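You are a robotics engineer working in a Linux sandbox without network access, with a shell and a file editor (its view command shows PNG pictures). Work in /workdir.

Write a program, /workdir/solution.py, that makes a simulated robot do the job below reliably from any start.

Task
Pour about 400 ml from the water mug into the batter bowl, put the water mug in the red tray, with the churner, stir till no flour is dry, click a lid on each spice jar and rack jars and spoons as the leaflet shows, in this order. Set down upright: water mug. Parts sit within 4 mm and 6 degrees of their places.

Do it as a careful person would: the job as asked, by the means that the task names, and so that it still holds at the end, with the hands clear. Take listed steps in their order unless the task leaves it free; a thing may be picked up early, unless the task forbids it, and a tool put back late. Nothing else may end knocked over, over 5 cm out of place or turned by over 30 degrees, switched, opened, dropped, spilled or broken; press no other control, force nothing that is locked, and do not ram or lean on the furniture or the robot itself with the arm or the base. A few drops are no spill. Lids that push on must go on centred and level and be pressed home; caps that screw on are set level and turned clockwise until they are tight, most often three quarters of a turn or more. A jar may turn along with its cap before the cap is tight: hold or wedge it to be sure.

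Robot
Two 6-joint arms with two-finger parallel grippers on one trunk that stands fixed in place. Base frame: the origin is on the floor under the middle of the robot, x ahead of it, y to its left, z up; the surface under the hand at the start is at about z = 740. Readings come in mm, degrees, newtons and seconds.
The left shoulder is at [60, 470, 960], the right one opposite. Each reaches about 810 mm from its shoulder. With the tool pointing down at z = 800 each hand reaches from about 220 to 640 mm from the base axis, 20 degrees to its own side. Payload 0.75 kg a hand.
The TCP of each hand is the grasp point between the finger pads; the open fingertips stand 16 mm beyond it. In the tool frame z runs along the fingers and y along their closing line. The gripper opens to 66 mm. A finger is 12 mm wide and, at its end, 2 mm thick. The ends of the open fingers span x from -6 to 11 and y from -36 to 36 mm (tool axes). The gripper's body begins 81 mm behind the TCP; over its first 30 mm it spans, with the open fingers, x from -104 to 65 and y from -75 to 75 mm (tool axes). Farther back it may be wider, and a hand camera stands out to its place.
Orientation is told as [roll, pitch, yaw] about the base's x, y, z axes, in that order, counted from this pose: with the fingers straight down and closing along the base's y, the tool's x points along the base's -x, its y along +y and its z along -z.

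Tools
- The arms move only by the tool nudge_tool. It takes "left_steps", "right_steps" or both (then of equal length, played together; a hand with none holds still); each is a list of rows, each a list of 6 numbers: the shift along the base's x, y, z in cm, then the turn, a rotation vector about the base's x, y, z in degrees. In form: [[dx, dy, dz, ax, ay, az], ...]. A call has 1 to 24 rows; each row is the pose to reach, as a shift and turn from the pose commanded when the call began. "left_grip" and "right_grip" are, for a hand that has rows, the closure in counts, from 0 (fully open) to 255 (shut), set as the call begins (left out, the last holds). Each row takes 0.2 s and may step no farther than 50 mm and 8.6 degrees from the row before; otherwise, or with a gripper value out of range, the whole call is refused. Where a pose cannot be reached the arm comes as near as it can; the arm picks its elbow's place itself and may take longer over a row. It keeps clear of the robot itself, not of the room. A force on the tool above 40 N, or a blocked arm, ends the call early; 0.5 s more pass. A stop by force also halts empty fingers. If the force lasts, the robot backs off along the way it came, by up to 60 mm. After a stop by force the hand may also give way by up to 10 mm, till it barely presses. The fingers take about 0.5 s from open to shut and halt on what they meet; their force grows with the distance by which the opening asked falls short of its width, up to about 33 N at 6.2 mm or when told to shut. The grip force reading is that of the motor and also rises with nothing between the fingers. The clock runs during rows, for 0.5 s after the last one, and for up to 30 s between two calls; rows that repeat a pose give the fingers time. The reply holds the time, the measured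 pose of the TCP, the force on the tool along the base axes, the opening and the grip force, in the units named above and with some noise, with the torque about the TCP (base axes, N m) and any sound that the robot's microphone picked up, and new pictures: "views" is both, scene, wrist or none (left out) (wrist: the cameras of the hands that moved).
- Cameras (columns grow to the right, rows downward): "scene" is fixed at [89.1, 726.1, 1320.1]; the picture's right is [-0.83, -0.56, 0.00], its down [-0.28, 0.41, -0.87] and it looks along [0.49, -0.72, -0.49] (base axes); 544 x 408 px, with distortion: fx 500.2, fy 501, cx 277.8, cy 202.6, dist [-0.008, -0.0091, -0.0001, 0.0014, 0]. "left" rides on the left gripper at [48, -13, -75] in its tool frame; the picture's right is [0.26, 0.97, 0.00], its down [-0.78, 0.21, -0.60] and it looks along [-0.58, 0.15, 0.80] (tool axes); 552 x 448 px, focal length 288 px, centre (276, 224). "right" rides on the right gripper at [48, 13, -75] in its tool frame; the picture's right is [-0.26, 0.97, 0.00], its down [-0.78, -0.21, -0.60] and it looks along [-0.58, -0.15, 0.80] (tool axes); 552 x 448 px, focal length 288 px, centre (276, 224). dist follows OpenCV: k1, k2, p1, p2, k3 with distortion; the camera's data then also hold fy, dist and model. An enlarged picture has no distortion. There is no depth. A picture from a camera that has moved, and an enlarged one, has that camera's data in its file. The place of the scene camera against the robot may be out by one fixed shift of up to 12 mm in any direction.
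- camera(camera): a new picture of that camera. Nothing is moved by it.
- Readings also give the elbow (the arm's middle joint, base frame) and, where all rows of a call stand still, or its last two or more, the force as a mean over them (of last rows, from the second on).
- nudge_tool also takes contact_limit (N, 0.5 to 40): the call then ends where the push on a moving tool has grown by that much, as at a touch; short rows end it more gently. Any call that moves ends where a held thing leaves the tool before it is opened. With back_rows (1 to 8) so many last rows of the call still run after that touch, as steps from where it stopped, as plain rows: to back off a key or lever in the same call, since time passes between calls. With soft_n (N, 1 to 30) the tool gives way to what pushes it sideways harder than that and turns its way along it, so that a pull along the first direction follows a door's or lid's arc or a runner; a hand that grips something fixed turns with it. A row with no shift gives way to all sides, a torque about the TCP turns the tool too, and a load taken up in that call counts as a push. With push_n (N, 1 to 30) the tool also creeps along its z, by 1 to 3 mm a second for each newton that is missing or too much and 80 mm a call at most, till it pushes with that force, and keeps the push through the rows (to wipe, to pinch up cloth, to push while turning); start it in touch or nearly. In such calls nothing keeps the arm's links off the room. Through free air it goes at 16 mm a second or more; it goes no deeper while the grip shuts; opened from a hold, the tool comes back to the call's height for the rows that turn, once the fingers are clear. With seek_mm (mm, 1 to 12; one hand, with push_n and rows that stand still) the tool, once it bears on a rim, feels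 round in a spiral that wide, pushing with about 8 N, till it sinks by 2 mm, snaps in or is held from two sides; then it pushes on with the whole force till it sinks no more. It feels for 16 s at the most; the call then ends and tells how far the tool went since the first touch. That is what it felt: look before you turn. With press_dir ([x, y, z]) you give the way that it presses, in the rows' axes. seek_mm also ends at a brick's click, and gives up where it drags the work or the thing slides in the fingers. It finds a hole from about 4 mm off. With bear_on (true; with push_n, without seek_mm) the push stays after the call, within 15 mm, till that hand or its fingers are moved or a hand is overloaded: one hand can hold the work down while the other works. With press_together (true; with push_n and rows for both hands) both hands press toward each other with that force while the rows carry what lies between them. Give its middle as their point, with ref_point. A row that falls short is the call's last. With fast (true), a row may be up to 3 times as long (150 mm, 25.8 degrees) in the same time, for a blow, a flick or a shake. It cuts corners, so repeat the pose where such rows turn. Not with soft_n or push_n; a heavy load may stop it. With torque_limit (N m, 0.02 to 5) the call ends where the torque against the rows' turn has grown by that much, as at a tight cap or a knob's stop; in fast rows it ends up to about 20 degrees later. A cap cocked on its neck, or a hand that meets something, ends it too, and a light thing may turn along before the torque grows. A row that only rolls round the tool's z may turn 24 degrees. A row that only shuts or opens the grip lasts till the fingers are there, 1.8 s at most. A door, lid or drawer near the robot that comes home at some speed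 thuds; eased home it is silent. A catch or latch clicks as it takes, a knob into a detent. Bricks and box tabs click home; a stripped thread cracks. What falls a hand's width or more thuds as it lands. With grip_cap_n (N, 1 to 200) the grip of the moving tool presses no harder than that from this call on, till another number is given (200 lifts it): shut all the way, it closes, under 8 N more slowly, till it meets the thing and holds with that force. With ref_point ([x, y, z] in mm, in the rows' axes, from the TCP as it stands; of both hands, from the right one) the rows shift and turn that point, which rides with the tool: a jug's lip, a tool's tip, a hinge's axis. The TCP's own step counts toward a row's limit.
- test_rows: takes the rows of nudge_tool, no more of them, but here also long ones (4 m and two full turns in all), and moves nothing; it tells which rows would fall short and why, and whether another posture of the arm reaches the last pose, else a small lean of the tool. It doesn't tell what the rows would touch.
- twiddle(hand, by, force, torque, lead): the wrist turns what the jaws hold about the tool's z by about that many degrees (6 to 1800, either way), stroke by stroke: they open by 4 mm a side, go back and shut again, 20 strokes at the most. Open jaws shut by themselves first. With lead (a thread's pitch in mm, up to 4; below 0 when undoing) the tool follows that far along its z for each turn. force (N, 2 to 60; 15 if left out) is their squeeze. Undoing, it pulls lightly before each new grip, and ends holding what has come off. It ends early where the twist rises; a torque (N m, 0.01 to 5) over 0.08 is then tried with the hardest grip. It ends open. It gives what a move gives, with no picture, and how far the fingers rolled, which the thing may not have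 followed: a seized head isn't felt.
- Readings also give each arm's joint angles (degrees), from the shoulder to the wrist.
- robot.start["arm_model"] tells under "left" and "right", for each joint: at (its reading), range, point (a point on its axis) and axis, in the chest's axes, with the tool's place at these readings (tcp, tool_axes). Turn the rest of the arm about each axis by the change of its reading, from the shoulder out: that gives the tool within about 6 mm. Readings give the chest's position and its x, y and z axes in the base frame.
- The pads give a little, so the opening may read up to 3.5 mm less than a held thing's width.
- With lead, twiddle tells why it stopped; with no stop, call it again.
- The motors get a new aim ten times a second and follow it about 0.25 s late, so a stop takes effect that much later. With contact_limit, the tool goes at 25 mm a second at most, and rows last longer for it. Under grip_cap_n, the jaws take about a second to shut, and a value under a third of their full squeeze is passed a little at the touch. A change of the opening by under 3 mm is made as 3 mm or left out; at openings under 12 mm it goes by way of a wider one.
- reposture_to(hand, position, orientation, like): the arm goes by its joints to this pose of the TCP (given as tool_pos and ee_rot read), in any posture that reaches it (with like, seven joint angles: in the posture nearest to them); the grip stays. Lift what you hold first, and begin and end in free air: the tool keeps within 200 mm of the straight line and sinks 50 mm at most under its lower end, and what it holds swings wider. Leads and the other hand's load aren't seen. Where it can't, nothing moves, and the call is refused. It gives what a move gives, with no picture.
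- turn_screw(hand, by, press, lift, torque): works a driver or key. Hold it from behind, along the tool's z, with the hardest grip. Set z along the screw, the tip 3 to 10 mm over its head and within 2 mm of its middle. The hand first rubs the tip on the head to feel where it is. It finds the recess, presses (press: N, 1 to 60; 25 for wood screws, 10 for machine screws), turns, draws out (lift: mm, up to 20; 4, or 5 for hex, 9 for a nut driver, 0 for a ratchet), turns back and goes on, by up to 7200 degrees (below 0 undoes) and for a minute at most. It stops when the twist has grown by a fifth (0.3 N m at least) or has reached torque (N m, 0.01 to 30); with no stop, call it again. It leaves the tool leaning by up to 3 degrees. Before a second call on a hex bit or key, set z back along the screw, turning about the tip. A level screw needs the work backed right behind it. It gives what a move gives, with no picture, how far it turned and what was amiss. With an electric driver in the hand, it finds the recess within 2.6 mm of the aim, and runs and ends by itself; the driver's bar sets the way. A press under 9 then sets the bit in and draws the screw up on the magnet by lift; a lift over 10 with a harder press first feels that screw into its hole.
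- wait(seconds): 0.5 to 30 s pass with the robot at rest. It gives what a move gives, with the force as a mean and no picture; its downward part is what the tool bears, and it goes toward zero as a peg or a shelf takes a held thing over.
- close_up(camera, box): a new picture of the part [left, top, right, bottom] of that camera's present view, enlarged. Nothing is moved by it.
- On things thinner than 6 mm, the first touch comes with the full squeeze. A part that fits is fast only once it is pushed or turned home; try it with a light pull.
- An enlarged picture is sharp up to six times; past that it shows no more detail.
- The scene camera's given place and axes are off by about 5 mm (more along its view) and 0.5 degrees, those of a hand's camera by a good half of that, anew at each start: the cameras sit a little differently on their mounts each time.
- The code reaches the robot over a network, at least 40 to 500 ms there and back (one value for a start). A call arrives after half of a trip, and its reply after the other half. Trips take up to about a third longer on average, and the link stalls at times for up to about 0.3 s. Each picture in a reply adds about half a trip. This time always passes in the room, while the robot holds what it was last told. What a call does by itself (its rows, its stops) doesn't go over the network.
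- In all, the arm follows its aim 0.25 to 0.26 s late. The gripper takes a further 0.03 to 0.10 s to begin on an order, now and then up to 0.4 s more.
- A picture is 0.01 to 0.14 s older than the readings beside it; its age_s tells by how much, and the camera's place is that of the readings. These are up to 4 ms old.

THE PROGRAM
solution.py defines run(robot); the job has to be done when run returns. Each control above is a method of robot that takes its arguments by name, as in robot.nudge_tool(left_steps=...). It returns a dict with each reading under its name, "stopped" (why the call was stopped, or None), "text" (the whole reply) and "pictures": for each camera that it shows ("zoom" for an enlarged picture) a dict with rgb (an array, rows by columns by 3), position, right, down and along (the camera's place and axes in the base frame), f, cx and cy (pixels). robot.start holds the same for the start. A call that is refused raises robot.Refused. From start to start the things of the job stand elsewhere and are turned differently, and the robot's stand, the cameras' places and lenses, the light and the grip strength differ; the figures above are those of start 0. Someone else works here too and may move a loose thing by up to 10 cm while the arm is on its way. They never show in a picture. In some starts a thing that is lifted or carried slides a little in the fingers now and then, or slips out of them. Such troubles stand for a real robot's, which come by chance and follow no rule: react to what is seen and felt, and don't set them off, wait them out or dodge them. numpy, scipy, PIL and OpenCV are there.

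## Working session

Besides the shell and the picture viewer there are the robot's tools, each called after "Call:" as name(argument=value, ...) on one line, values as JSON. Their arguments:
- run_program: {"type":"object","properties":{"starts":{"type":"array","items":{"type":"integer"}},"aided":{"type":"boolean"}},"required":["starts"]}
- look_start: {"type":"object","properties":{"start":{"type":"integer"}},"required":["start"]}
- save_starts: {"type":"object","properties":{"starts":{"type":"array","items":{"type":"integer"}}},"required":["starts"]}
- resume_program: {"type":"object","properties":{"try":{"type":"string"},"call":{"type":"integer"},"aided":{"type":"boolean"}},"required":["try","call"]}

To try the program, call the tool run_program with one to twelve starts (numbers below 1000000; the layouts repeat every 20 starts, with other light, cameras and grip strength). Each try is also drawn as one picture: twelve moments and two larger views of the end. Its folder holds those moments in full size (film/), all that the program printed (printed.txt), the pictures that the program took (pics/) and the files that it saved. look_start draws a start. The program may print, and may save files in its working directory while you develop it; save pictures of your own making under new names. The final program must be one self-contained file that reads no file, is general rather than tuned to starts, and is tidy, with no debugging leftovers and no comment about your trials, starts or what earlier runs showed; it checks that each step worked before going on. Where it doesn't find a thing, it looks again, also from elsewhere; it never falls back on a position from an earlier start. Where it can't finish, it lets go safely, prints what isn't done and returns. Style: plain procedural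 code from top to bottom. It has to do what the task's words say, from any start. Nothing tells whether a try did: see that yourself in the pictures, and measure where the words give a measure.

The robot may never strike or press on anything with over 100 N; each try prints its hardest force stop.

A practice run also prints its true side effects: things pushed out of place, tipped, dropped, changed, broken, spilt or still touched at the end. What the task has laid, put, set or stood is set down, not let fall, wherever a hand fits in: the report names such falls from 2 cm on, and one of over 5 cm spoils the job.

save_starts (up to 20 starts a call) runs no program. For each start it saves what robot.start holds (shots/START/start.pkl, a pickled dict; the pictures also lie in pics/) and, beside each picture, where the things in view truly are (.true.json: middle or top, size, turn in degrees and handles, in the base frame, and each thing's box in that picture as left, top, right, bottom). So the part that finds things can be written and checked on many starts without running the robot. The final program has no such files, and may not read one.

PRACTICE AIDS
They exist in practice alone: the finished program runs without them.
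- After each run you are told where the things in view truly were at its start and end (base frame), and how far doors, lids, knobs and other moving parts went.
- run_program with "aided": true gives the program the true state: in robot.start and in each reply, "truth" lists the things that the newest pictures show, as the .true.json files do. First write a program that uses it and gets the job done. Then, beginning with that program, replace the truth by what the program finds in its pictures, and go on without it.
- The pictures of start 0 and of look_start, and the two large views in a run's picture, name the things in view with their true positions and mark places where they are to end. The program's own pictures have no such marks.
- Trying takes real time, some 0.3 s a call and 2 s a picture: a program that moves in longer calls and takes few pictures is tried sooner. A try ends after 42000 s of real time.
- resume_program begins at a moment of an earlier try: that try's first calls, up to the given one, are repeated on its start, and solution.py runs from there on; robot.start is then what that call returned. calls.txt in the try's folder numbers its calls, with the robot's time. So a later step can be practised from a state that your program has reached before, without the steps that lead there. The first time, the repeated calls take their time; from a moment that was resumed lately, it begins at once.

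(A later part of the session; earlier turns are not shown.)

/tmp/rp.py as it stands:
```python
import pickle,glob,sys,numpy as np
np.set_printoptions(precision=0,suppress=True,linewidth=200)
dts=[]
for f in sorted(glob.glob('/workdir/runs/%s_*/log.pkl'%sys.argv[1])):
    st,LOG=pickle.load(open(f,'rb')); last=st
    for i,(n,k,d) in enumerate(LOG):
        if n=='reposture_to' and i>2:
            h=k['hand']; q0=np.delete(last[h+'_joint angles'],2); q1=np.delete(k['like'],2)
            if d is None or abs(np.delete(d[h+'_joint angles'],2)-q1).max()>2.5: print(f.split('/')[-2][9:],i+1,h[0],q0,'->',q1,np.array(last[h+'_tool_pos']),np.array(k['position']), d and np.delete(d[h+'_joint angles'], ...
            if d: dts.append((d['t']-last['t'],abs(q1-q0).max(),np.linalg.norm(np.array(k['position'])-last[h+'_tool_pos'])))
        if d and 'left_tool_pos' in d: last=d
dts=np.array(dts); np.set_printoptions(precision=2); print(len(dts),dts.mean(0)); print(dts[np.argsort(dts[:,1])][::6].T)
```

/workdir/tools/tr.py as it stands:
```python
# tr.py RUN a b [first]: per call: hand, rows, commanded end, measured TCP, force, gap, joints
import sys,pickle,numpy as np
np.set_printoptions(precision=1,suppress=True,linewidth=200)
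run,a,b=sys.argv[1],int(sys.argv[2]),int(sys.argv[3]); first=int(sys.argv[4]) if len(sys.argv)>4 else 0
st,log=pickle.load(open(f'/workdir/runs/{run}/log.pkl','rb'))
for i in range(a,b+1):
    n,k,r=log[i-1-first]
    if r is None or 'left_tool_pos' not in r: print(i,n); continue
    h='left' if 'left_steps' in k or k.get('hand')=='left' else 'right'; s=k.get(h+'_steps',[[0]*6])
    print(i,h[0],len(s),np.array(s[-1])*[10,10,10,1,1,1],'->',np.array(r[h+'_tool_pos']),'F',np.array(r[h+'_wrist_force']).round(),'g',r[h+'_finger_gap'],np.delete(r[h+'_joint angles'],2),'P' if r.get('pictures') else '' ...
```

```bash
cd /workdir; python /tmp/rp.py 031 | head -12 | cut -c1-200; grep -al 'bowl is not where\|bowl has moved' runs/0[23]*/dbg.txt; grep -ah '!!!' runs/02[1-9]*/dbg.txt runs/03*/dbg.txt | grep -a 'not where\|has moved' | sed 's/.*: the //; s/ [0-9]//' | sort | uniq -c | sort -rn | head -14; grep -a '=====' runs/031_start165/dbg.txt | sed -n '18,40p' | cut -c1-70 | awk '{printf "%s %s|", $1, $(NF-3)}'; echo; python tools/tr.py 031_start165 88 112 | cut -c1-120
```

```text
148 66 l [ 47.   2. 136.   0.  11.   0.] -> [ 47.   1. 148.   0. -11.   0.] [318. 195. 868.] [302. 213. 857.] [ 47.   1. 148.   3. -10.  -2.]
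148 178 r [ 44.   9. 130. -76. -11.  61.] -> [ 37.  22. 103. -15.  11.   4.] [ 352. -138.  881.] [ 504. -142.  906.] None
156 145 r [ 54.  18. 118. -65. -11.  50.] -> [ 50.  24.  99. -15.  11.   7.] [331. -40. 880.] [440. -39. 920.] None
165 159 r [ 51.  13. 135.   2. -11.  -3.] -> [ 51.   1. 132.  -9.   4.   8.] [ 324. -142.  837.] [ 325. -142.  911.] [ 51.   2. 133.  -7.   4.   5.]
169 155 r [ 32.  -4. 140. -68. -11.  48.] -> [ 33.  15. 107. -15.  11.   2.] [ 375. -230.  918.] [ 513. -182.  948.] None
170 144 r [ 42.  12. 123.   3.  12.   0.] -> [ 42.  11. 136.   4. -11.  -1.] [ 386. -175.  857.] [ 374. -195.  854.] [ 41.  11. 136.   2. -10.   2.]
178 158 r [ 46.  -0. 139. -58. -12.  44.] -> [ 42.  18. 106. -15.  11.   6.] [ 315. -157.  903.] [ 473. -118.  934.] None
178 217 r [ 47.  -0. 139. -53. -10.  41.] -> [ 41.  18. 106. -15.  11.   6.] [ 316. -158.  903.] [ 472. -119.  933.] None
179 92 l [34. 28. 77.  4. 11.  0.] -> [ 34.  26.  87.   3. -11.   1.] [ 608.   99. 1027.] [ 605.  107. 1055.] [ 34.  27.  87.   1. -10.   4.]
179 164 r [ 20. -16. 155. -62. -11.  47.] -> [ 27.   8. 116. -15.  11.   6.] [ 345. -329.  905.] [ 504. -254.  951.] None
179 173 r [ 51.   3. 134.   0.  11.  -2.] -> [ 51.   1. 145.   3.  -7.  -5.] [ 306. -169.  872.] [ 290. -189.  863.] [ 51.   1. 145.  -0.  -6.  -2.]
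179 186 r [ -7. -22. 159.   2.  11.  -5.] -> [ -7. -25. 171.  -3.  -6.   0.] [ 315. -499.  876.] [ 287. -495.  860.] [ -6. -25. 170.   1.  -6.  -3.]
runs/023_start42/dbg.txt
     16 turmeric is not where it was.
     13 spoon is not where it was.
     13 mustard is not where it was.
     12 salt is not where it was.
     12 lid is not where it was.
     12 churner is not where it was.
     11 rack is not where it was.
      9 chilli is not where it was.
      4 cumin is not where it was.
      1 salt has moved.
      1 rack has moved.
      1 mustard has moved.
      1 chilli has moved.
      1 bowl has moved.
[56] cpu|[56] cpu|[76] cpu|[83] cpu|[94] cpu|[102] cpu|[109] cpu|[120] cpu|[129] cpu|[137] cpu|[151] cpu|[164] cpu|[182] cpu|[192] cpu|[200] cpu|[211] cpu|[227] cpu|[242] cpu|
88 r 1 [ 0.  0. -0.  0.  0.  0.] -> [299.9 -63.5 758.3] F [-2. -4.  6.] g 46.8 [59.7 40.4 89.3 -1.  49.9 -0.5]  
89 r 7 [ 43.9 -61.4 165.9   0.4  -0.5  -9. ] -> [ 345.9 -123.1  912.4] F [ 5.  6. -2.] g 46.8 [51.  21.9 88.4 -1.1 69.5 
90 r 4 [ -13.7  -10.9 -103.9   -0.     0.4    0.6] -> [ 334.  -134.8  821.8] F [1. 2. 2.] g 46.8 [51.1 26.9 99.8 -1.  52
91 r 2 [ 0.3  1.7  9.3  0.9 -0.8  0.1] -> [ 330.6 -135.   820.4] F [ 4.  5. -3.] g 46.8 [ 51.4  26.9 100.1  -0.9  52.3  
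92 r 2 [ 1.8 -2.1  0.4 -0.  -0.2 -0.2] -> [ 330.9 -137.   819.8] F [ 3.  5. -3.] g 46.8 [ 51.2  26.8 100.4  -0.9  52.3  
93 r 4 [ -4.9  -4.6 -23.2  -2.5   2.2  -0.1] -> [ 327.6 -140.9  805.8] F [-2. -3.  2.] g 46.8 [ 51.2  28.7 100.4  -0.9  
94 r 6 [-0.4 -0.  -2.4  1.3 -1.   0.2] -> [ 327.7 -140.7  803.6] F [-1. -1.  1.] g 46.8 [ 51.3  28.1 102.   -1.   49.7  
95 r 9 [109.9 -79.1  -8.   -0.8   0.   13.2] -> [ 437.8 -222.5  796.7] F [1. 0. 3.] g 56.8 [ 33.6  32.8  94.9  -1.1  51.
96 r 4 [  1.6   5.4 -36.2   0.3  -0.2  -0.1] -> [ 436.6 -217.3  758.8] F [-3. -2.  2.] g 56.8 [ 34.2  38.   94.1  -1.1  
97 r 1 [-0.  0. -0. -0.  0. -0.] -> [ 437.  -216.8  758.8] F [-5. -3.  3.] g 46.8 [ 34.2  38.   94.   -1.1  48.1 -30.3] 
98 r 7 [ -6.2  84.7 158.    0.3   0.3 -21.9] -> [ 431.1 -128.6  912.7] F [-6. -6. -2.] g 46.8 [43.  32.9 70.1 -1.  77.3 
99 r 4 [-11.5 -13.4 -94.9  -0.1   0.4  -0.2] -> [ 422.2 -141.   825.1] F [1. 0. 1.] g 46.8 [42.6 36.3 81.8 -1.  62.1 -0.
100 r 2 [-1.  -0.9 -1.5 -0.   0.2 -0.1] -> [ 421.  -142.4  822.4] F [1. 1. 2.] g 46.8 [42.6 36.4 82.4 -1.  61.6 -0.3]  
101 r 4 [ -2.6  -2.  -13.7  -1.3   1.1   0.1] -> [ 417.9 -145.4  808.9] F [0. 1. 3.] g 46.8 [42.4 37.8 82.6 -0.7 61.4 -0
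102 r 6 [-1.5 -1.1 -2.9  0.8 -0.7  0.1] -> [ 417.7 -145.9  804.2] F [2. 2. 3.] g 46.2 [42.4 37.7 83.9 -0.6 59.4 -0.7]  
103 r 9 [ -33.9 -164.5  -12.     0.4   -0.8  -15.4] -> [ 382.3 -310.5  794.7] F [1. 1. 3.] g 57.2 [ 26.7  20.6 118.   -1
104 r 4 [  0.    2.3 -37.4   0.1  -0.    0.3] -> [ 383.3 -308.5  758.9] F [ 0. -0.  3.] g 57.2 [ 26.9  26.3 118.1  -1.1 
105 r 1 [-0. -0. -0. -0.  0. -0.] -> [ 382.8 -308.5  758.2] F [-0. -1.  5.] g 46.2 [ 27.   26.4 118.1  -1.3  35.4  -0.1]
106 r 8 [147.1 120.2 139.8   0.2  -0.4   3.8] -> [ 527.7 -189.7  890.9] F [-9. -6. -1.] g 46.2 [31.1 43.4 55.4 -0.6 81.4
107 r 4 [-14.3 -11.1 -74.2  -0.7   0.1   0.4] -> [ 514.9 -198.7  821.7] F [0. 1. 2.] g 46.2 [31.3 44.1 67.9 -1.3 68.1 -0
108 r 4 [ -3.   -0.9 -14.1  -0.8   1.4  -0.1] -> [ 511.1 -200.8  806. ] F [-7. -5.  3.] g 46.2 [31.3 45.9 67.7 -1.3 68.2
109 r 6 [-0.7 -1.2 -3.   0.6 -0.8 -0.3] -> [ 511.4 -201.1  801.3] F [5. 3. 6.] g 46.2 [31.2 45.4 69.6 -1.  65.6 -0.9]  
110 r 11 [ -10.  -260.6   -9.8    0.3   -0.6  -29.2] -> [ 502.9 -461.7  794.8] F [ 1. -0.  3.] g 57.2 [ 1.5 31.9 97.1 -1
111 r 4 [ -0.4   1.8 -36.9   0.1  -0.    0.3] -> [ 501.9 -460.   758. ] F [ 1. -0.  3.] g 57.2 [ 1.6 36.3 97.8 -1.2 45.7
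112 r 1 [-0.  0. -0.  0.  0. -0.] -> [ 502.  -460.1  757.7] F [ 2. -0.  8.] g 46.8 [ 1.7 36.3 97.8 -1.2 45.5 -0.7]  
```

```bash
cd /workdir; ls; ls parts tools exp; wc parts/*.py
```

```text
dev_switch
exp
old10
old3
old4
old5
old6
old7
old8
old9
parts
pics
runs
shots
solution.py
start0
tools
view
exp:
dry.py
e1.py
e10.py
e11.py
e12.py
e13.py
e14.py
e2.py
e20.py
e21.py
e3.py
e30.py
e31.py
e4.py
e5.py
e6.py
e7.py
e8.py
e9.py
kin.py
lib0.py
mot.py
mugx.py
wet.py

parts:
a_head.py
b_arm.py
c_view.py
d_things.py
dbg.py
e_plan.py
f_hands.py
g_batter.py
h_spices.py
i_run.py

tools:
calib.py
ed.py
edge.py
full.py
lay.py
log.sh
mk.sh
mock.py
mont.py
off.py
plan.py
pnp.py
replay.py
sheet.py
spoons.py
stats.py
t2.py
tr.py
    75    208   1752 parts/a_head.py
   350   2012  15579 parts/b_arm.py
   179   1056   8626 parts/c_view.py
   477   3448  24977 parts/d_things.py
    81    784   6091 parts/dbg.py
   333   1991  15133 parts/e_plan.py
   392   2416  18067 parts/f_hands.py
   263   1545  11914 parts/g_batter.py
   301   1731  13141 parts/h_spices.py
    90    380   3298 parts/i_run.py
  2541  15571 118578 total
```

```bash
cd /workdir; cat parts/a_head.py parts/b_arm.py
```

```text
"""Pour, stir, close the spice jars and fill the rack.

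Lengths are in mm and angles in degrees, in the robot's base frame.
"""
from itertools import islice, product
from types import SimpleNamespace as Record

import cv2
import numpy as np
from scipy.spatial.transform import Rotation

TABLE = 740.0
UP = np.array([0.0, 0.0, 1.0])

state = Record()


class Trouble(Exception):
    """A step did not work out."""


# ---------------------------------------------------------------- geometry

def rot_z(angle):
    c, s = np.cos(np.radians(angle)), np.sin(np.radians(angle))
    return np.array([[c, -s, 0], [s, c, 0], [0, 0, 1]])


def rot_y(angle):
    c, s = np.cos(np.radians(angle)), np.sin(np.radians(angle))
    return np.array([[c, 0, s], [0, 1, 0], [-s, 0, c]])


def turn(vector):
    return Rotation.from_rotvec(vector, degrees=True).as_matrix()


def turn_vector(matrix):
    return Rotation.from_matrix(matrix).as_rotvec(degrees=True)


def heading(vector):
    return np.degrees(np.arctan2(vector[1], vector[0]))


def direction(angle):
    return rot_z(angle)[:, 0]


def wrap(angle, period=360):
    return (angle + period / 2) % period - period / 2


def length(vector):
    return np.linalg.norm(vector, axis=-1)


def unit(vector):
    return vector / np.maximum(length(vector), 1e-9)[..., None]


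def at(place, height):
    """The point this high above the table over a place."""
    return np.array([place[0], place[1], TABLE + height])


def apart(a, b):
    return float(np.hypot(a[0] - b[0], a[1] - b[1]))


def slopes(function, x, step):
    """A function's value and its Jacobian by finite differences."""
    value = function(x)
    return value, np.array([(function(x + d) - value) / step for d in np.eye(len(x)) * step]).T


# -------------------------------------------------------------- kinematics

SHOULDER = {'left': np.array([60.0, 470, 960]), 'right': np.array([60.0, -470, 960])}
SIDE = {'left': -1, 'right': 1}
OTHER = {'left': 'right', 'right': 'left'}
UPPER_ARM, ELBOW_BEND, FOREARM, HAND = 305.85, 11.227, 300.0, 199.8
JOINT_MIN = np.array([-170, -100, 19, -170, -100, -170])
JOINT_MAX = np.array([170, 68, 172, 170, 122, 170])
POINTING_DOWN = np.diag([-1.0, 1, -1])
FULL_GAP, FULL_SQUEEZE = 66.0, 200


def tool_axes(azimuth, tilt=0, roll=0):
    """Tool axes: tilted from straight down toward the azimuth, then rolled about the fingers."""
    return rot_z(azimuth) @ rot_y(-tilt) @ POINTING_DOWN @ rot_z(roll)


def links(hand, q):
    """Elbow, wrist and tool axes of the nominal arm."""
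    waist = rot_z(SIDE[hand] * q[0])
    elbow = SHOULDER[hand] + waist @ rot_y(q[1] + ELBOW_BEND)[:, 2] * UPPER_ARM
    forearm = waist @ rot_y(q[1] + q[2])
    axes = forearm @ rot_z(SIDE[hand] * q[3]) @ rot_y(q[4]) @ rot_z(SIDE[hand] * q[5])
    return elbow, elbow + forearm[:, 2] * FOREARM, axes


def nominal_pose(hand, q):
    _, wrist, axes = links(hand, q)
    return wrist + axes[:, 2] * HAND, axes


def nominal_joints(hand, point, axes, near):
    """Elbow-up joint angles for a pose, with the wrist nearest to `near`."""
    side = SIDE[hand]
    wrist = point - axes[:, 2] * HAND - SHOULDER[hand]
    bend = np.arccos(np.clip((wrist @ wrist - UPPER_ARM ** 2 - FOREARM ** 2) / (2 * UPPER_ARM * FOREARM), -1, 1))
    lift = np.degrees(np.arctan2(np.hypot(wrist[0], wrist[1]), wrist[2])
                      - np.arctan2(FOREARM * np.sin(bend), UPPER_ARM + FOREARM * np.cos(bend)))
    bend = np.degrees(bend)
    m = (rot_z(heading(wrist)) @ rot_y(lift + bend)).T @ axes
    choices = [np.array([side * heading(wrist), lift - ELBOW_BEND, bend + ELBOW_BEND,
                         side * heading(s * m[:, 2]), s * np.degrees(np.arccos(np.clip(m[2, 2], -1, 1))),
                         side * heading([-s * m[2, 0], s * m[2, 1]])]) for s in (1, -1)]
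    return min(choices, key=lambda q: abs(q[3] - near[3]))


def tool_pose(hand, q=None, errors=None):
    """Where the tool truly is. The errors: joint offsets, shift and tilt of the arm's base."""
    arm = state.arms[hand]
    errors = arm.errors if errors is None else errors
    point, axes = nominal_pose(hand, (arm.q if q is None else q) + errors[:6])
    tilt = turn([errors[9], errors[10], 0])
    return SHOULDER[hand] + errors[6:9] + tilt @ (point - SHOULDER[hand]), tilt @ axes


def joints_for(hand, point, axes, near=np.zeros(6)):
    """The joint readings at which the tool truly has this pose."""
    errors = state.arms[hand].errors
    back = turn([errors[9], errors[10], 0]).T
    point = SHOULDER[hand] + back @ (point - SHOULDER[hand] - errors[6:9])
    return nominal_joints(hand, point, back @ axes, near) - errors[:6]


def within_limits(q):
    return bool(np.all(q > JOINT_MIN) and np.all(q < JOINT_MAX))


def azimuth_to(hand, place):
    return heading(np.asarray(place)[:2] - SHOULDER[hand][:2])


def nearer_hand(place):
    return min(SIDE, key=lambda hand: apart(SHOULDER[hand], place))


# ------------------------------------------------------------------ motion

JOINT_PLAY = np.array([0.15, 0.8, 0.35, 0.17, 0.3, 0.17])
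JOINT_STIFFNESS = np.array([2.0, 5.5, 5.5, 1.5, 1.9, 1.0])  # N m per degree
JOINT_STILL = np.array([0.03, 0.08, 0.05, 0.07, 0.07, 0.2])
BORNE = 12.0  # N: an upward force beyond this is more than friction
ROW_SHIFT, ROW_TURN = 47.0, 8.2  # the length of a plain row
MUG_SPEED, GENTLE, STEADY, BRISK = 0.3, 0.45, 0.8, 1.35
STRAIGHT_WRIST = 11.0  # rows cannot be trusted where the wrist is bent by less than this


def sag(hand, q):
    """How far the shoulder and elbow give under the arm's own weight."""
    elbow, wrist, axes = links(hand, q)
    e, w, t = [(p - SHOULDER[hand]) @ direction(SIDE[hand] * q[0]) / 1000
               for p in (elbow, wrist, wrist + 90 * axes[:, 2])]
    beyond_elbow = 7.8 * 0.55 * (w - e) + 7.4 * (t - e)
    return np.array([0, 0.15 * (beyond_elbow + (7.8 * 1.7 + 7.4) * e), 0.06 * beyond_elbow, 0, 0, 0])


def read_pose(reply, hand):
    axes = Rotation.from_euler('xyz', reply[hand + '_ee_rot'], degrees=True).as_matrix() @ POINTING_DOWN
    return np.array(reply[hand + '_tool_pos'], float), axes


def take_readings(reply):
    if state.lidded and 'snap' in reply['text'].partition('heard')[2]:
        state.lidded.snapped = True
    for hand, arm in state.arms.items():
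        arm.q = np.array(reply[hand + '_joint angles'], float)[[0, 1, 3, 4, 5, 6]]
        finer = nominal_joints(hand, *read_pose(reply, hand), arm.q)
        arm.q = np.where(abs(finer - arm.q) < 0.12, (finer + arm.q) / 2, arm.q)
        arm.gap = float(reply[hand + '_finger_gap'])
        arm.borne = reply[hand + '_wrist_force'][2] > BORNE
        if reply.get('stopped'):
            arm.aim, arm.aim_q, arm.asked, arm.adrift = read_pose(reply, hand), arm.q, None, True
    return reply


def rows_between(pose, other):
    """How many plain rows it takes at least from one tool pose to another."""
    angle = np.degrees(np.arccos(np.clip((np.sum(pose[1] * other[1]) - 1) / 2, -1, 1)))
    return max(length(other[0] - pose[0]) / ROW_SHIFT, angle / ROW_TURN)


def in_steps(poses, longest):
    """The poses after the first, with more put in wherever a step is longer than so many plain rows."""
    steps = []
    for pose, (point, axes) in zip(poses, poses[1:]):
        count = int(rows_between(pose, (point, axes)) / longest) + 1
        steps += [(pose[0] + t * (point - pose[0]), turn(t * turn_vector(axes @ pose[1].T)) @ pose[1])
                  for t in np.arange(1, count) / count] + [(point, axes)]
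    return steps


def command(hand, aims, fast=False, picture=False):
    """Send joint aims as rows, along with any order for the fingers."""
    arm = state.arms[hand]
    finish(OTHER[hand])
    poses = in_steps([arm.aim] + [nominal_pose(hand, q) for q in aims], 2.8 if fast else 1)
    for first in range(0, len(poses), 24):
        (point, axes), part, options, arm.order = arm.aim, poses[first:first + 24], arm.order, {}
        options[hand + '_steps'] = [np.r_[(p - point) / 10, turn_vector(r @ axes.T)].tolist() for p, r in part]
        if fast:
            options['fast'] = True
        if picture and part[-1] is poses[-1]:
            options['views'] = 'wrist'
        try:
            reply = take_readings(state.robot.nudge_tool(**options))
        except state.robot.Refused as refusal:
            arm.asked = None
            raise Trouble('a move of the %s arm was refused: %s' % (hand, refusal))
        if reply['stopped']:
            break
        arm.aim, arm.aim_q = part[-1], nominal_joints(hand, *part[-1], arm.q)
        arm.adrift = arm.adrift or 'out of reach' in reply['text']
    return reply


def go_by_joints(hand, q):
    """Command joint readings outright, if the robot agrees. Rows count from the last commanded pose, which is then known."""
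    arm = state.arms[hand]
    for either in SIDE:
        finish(either)
    point, axes = nominal_pose(hand, q - sag(hand, q))
    angles = Rotation.from_matrix(axes @ POINTING_DOWN).as_euler('xyz', degrees=True)
    try:
        reply = take_readings(state.robot.reposture_to(hand=hand, position=point.tolist(), orientation=angles.tolist(),
                                                       like=np.insert(q, 2, 0).tolist()))
    except state.robot.Refused:
        return
    if reply['stopped']:
        raise Trouble('the %s arm was stopped: %s' % (hand, reply['stopped']))
    if arm.adrift:
        arm.lag = np.array([-JOINT_PLAY, JOINT_PLAY])
    arm.aim, arm.aim_q, arm.adrift = (point, axes), nominal_joints(hand, point, axes, arm.q), False


def follow(hand, path, in_touch=False, since=None, fast=False, picture=False):
    """Run through joint readings, one a row, leading each joint by the lag it shows in its direction of travel.

    That direction is judged from the present readings, or from `since` where a move is made in steps.
    """
    arm = state.arms[hand]
    finish(hand)
    for first in range(0, len(path), 23):
        start = anchor = arm.q if since is None else since
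        aim, sense, aims = arm.aim_q, np.zeros(6), []
        for q in path[first:first + 23]:
            moves = abs(q - anchor) > JOINT_STILL
            sense = np.where(moves, np.sign(q - anchor), sense)
            anchor = np.where(moves, q, anchor)
            lead = np.where(sense > 0, arm.lag[1], arm.lag[0]) - sag(hand, q)
            aim = np.where(sense != 0, q + lead, aim)
            aims.append(aim)
        reply = command(hand, aims + [aim], fast, picture and first + 23 >= len(path))
        if reply['stopped']:
            raise Trouble('the %s arm was stopped: %s' % (hand, reply['stopped']))
        if not in_touch and not arm.borne:
            miss = np.clip(q - arm.q, -0.8, 0.8) * (sense != 0)
            weight = np.where(abs(q - start) > 1, 0.5, 0.7)
            arm.lag += weight * miss * np.array([np.where(sense < 0, 1, 0.4), np.where(sense > 0, 1, 0.4)])
            play = np.clip((arm.lag[1] - arm.lag[0]) / 2, 0.6 * JOINT_PLAY, 1.6 * JOINT_PLAY)
            arm.lag = arm.lag.mean(0) + [-play, play]
    return reply


def carries(hand, kind):
    load = state.arms[hand].load
    return bool(load) and load.kind == kind


def pause(hand, rows):
    """Let the queued way stand still for so many rows."""
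    arm = state.arms[hand]
    finish(OTHER[hand])
    arm.way = arm.way or [(0, arm.q, 0)]
    arm.way.append((arm.way[-1][0] + rows, arm.q, 0))


def queue(hand, path, speed):
    """Add joint readings to the way that an arm goes with its next call. Till then it counts as being at their end.

    The speed is in plain rows' lengths a row. The mug goes slowly and comes to rest after each piece.
    """
    arm = state.arms[hand]
    speed = min(speed, MUG_SPEED) if carries(hand, 'mug') else speed
    pause(hand, 0)
    for q in path:
        arm.way.append((arm.way[-1][0] + rows_between(nominal_pose(hand, arm.q), nominal_pose(hand, q)) / speed, q, speed))
        arm.q = q
    if carries(hand, 'mug'):
        finish(hand)


def finish(hand, picture=False):
    """Go the queued way in one go, easing in and out. Gives the reply, with a picture if asked."""
    arm = state.arms[hand]
    if not arm.way:
        return command(hand, [arm.aim_q], picture=picture) if picture else None
    (times, corners, speeds), arm.way = map(np.array, zip(*arm.way)), []
    ramp = [0.2] * 5 if carries(hand, 'mug') else [0.7, 0.3]
    marks = np.r_[np.linspace(0, times[-1], 2 + int(times[-1] - 0.2))[1:], [times[-1]] * (len(ramp) - 1)]
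    marks = np.convolve(marks, ramp)[:len(marks)]
    arm.q = corners[0]
    return follow(hand, np.array([np.interp(marks, times, column) for column in corners.T]).T, fast=speeds.max() > 1, picture=picture)


def swing(hand, goal, speed=STEADY):
    """Queue a move that is even in joint space. Through the straight wrist the arm has to go by its joints, untwisted."""
    arm = state.arms[hand]
    if arm.q[4] * goal[4] < 0 and not carries(hand, 'mug'):
        shares = np.clip((abs(arm.q[4]) + np.array([-1, 1]) * STRAIGHT_WRIST) / abs(goal[4] - arm.q[4]), 0, 1)
        before, after = arm.q + shares[:, None] * (goal - arm.q)
        after[[3, 5]] += (after[3] - np.clip(after[3], -15, 15)) * np.array([-1, 1])
        if shares[0]:
            queue(hand, np.linspace(arm.q, before, 7)[1:], speed)
        go_by_joints(hand, after)
    queue(hand, np.linspace(arm.q, goal, 7)[1:], speed)


def joint_path(hand, poses, near):
    """Joint readings for a run of tool poses, each next to the one before."""
    path = [near]
    for point, axes in poses:
        path.append(joints_for(hand, point, axes, path[-1]))
    return path[1:]


def slide(hand, point, axes, speed=STEADY):
    """Queue a move of the tool along a straight line, unless that would flip the wrist."""
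    start, start_axes = tool_pose(hand)
    spin = turn_vector(axes @ start_axes.T)
    path = joint_path(hand, [(start + t * (point - start), turn(t * spin) @ start_axes) for t in (0.25, 0.5, 0.75, 1)],
                      state.arms[hand].q)
    if abs(path[-1][3]) > 100 or path[-1][4] * state.arms[hand].q[4] < 0:
        swing(hand, joints_for(hand, point, axes), speed)
    else:
        queue(hand, path, speed)


def step_to(hand, point, axes, in_touch=False, since=None):
    follow(hand, [joints_for(hand, point, axes, state.arms[hand].q)], in_touch, since)


def settle(hand, point, axes, across, height, offset=np.zeros(3), way=UP):
    """Correct until a point of the tool, given by its offset, is where this pose puts it.

    The miss is judged in height and across a line that rises along `way`. Sticky joints get more leeway.
    A tool that touches something just short of the pose stays a little higher.
    """
    arm = state.arms[hand]
    finish(hand)
    for leeway in (1, 1.15, 1.4, 1.7, 2, 2.3, 2.6):
        now, now_axes = tool_pose(hand)
        miss = now + now_axes @ offset - point - axes @ offset
        if arm.borne and miss[2] > 7:
            arm.adrift = True
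            raise Trouble('something is under the %s hand' % hand)
        if arm.borne and miss[2] > -2:
            point = point + (max(miss[2], 0) + 1.2) * way
        elif length(miss - miss[2] * way) < leeway * across and abs(miss[2]) < leeway * height:
            break
        step_to(hand, point, axes)
    if length(miss) > 12:
        arm.adrift = True
        raise Trouble('the %s hand does not get to its place' % hand)
    return point


def set_gap(hand, gap, squeeze=FULL_SQUEEZE):
    """Order an opening of the fingers. They move as the next call begins."""
    arm = state.arms[hand]
    if arm.asked != (gap, squeeze):
        finish(OTHER[hand])
        finish(hand)
        arm.asked, arm.gap = (gap, squeeze), gap
        arm.order = {hand + '_grip': int(round(255 * (1 - np.clip(gap / FULL_GAP, 0, 1)))), 'grip_cap_n': squeeze}


def stand_still(hand, rows=1):
    """Give the fingers and the joints time to come to rest."""
    finish(hand)
    command(hand, [state.arms[hand].aim_q] * rows)


def bear_down(hand, point, axes, force):
    """Push straight down with the tool in touch at this pose, by aiming each joint beyond it, and ease off again."""
    arm = state.arms[hand]
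    finish(hand)
    q = joints_for(hand, point, axes, arm.q)
    levers = slopes(lambda q: nominal_pose(hand, q)[0], q, 0.01)[1]
    give = np.degrees(levers.T @ (-force * UP)) / 1000 / JOINT_STIFFNESS
    rest, play = q - sag(hand, q) + arm.lag.mean(0), (arm.lag[1] - arm.lag[0]) / 2
    command(hand, [rest + t * give + np.clip(3 * t * give, -play, play) for t in (0.2, 0.6, 1, 1, 1, 0.1)])


def start_arms(robot):
    state.robot, state.lidded = robot, None
    state.arms = {hand: Record(errors=np.zeros(17), lag=np.array([-JOINT_PLAY, JOINT_PLAY]), load=None, adrift=True,
                               way=[], order={}, asked=None, table_colour=np.array([-0.19, -0.13, 5.0])) for hand in SIDE}
    take_readings(robot.start)
    for hand, arm in state.arms.items():
        point, axes = read_pose(robot.start, hand)
        arm.lens = robot.start['pictures'][hand]
        arm.mount = (axes.T @ (arm.lens['position'] - point), axes.T @ camera_axes(arm.lens))
        arm.aim, arm.aim_q = (point, axes), arm.q
        go_by_joints(hand, arm.q)


def camera_axes(picture):
    u, _, v = np.linalg.svd(np.c_[picture['right'], picture['down'], picture['along']])
    return u @ v
```

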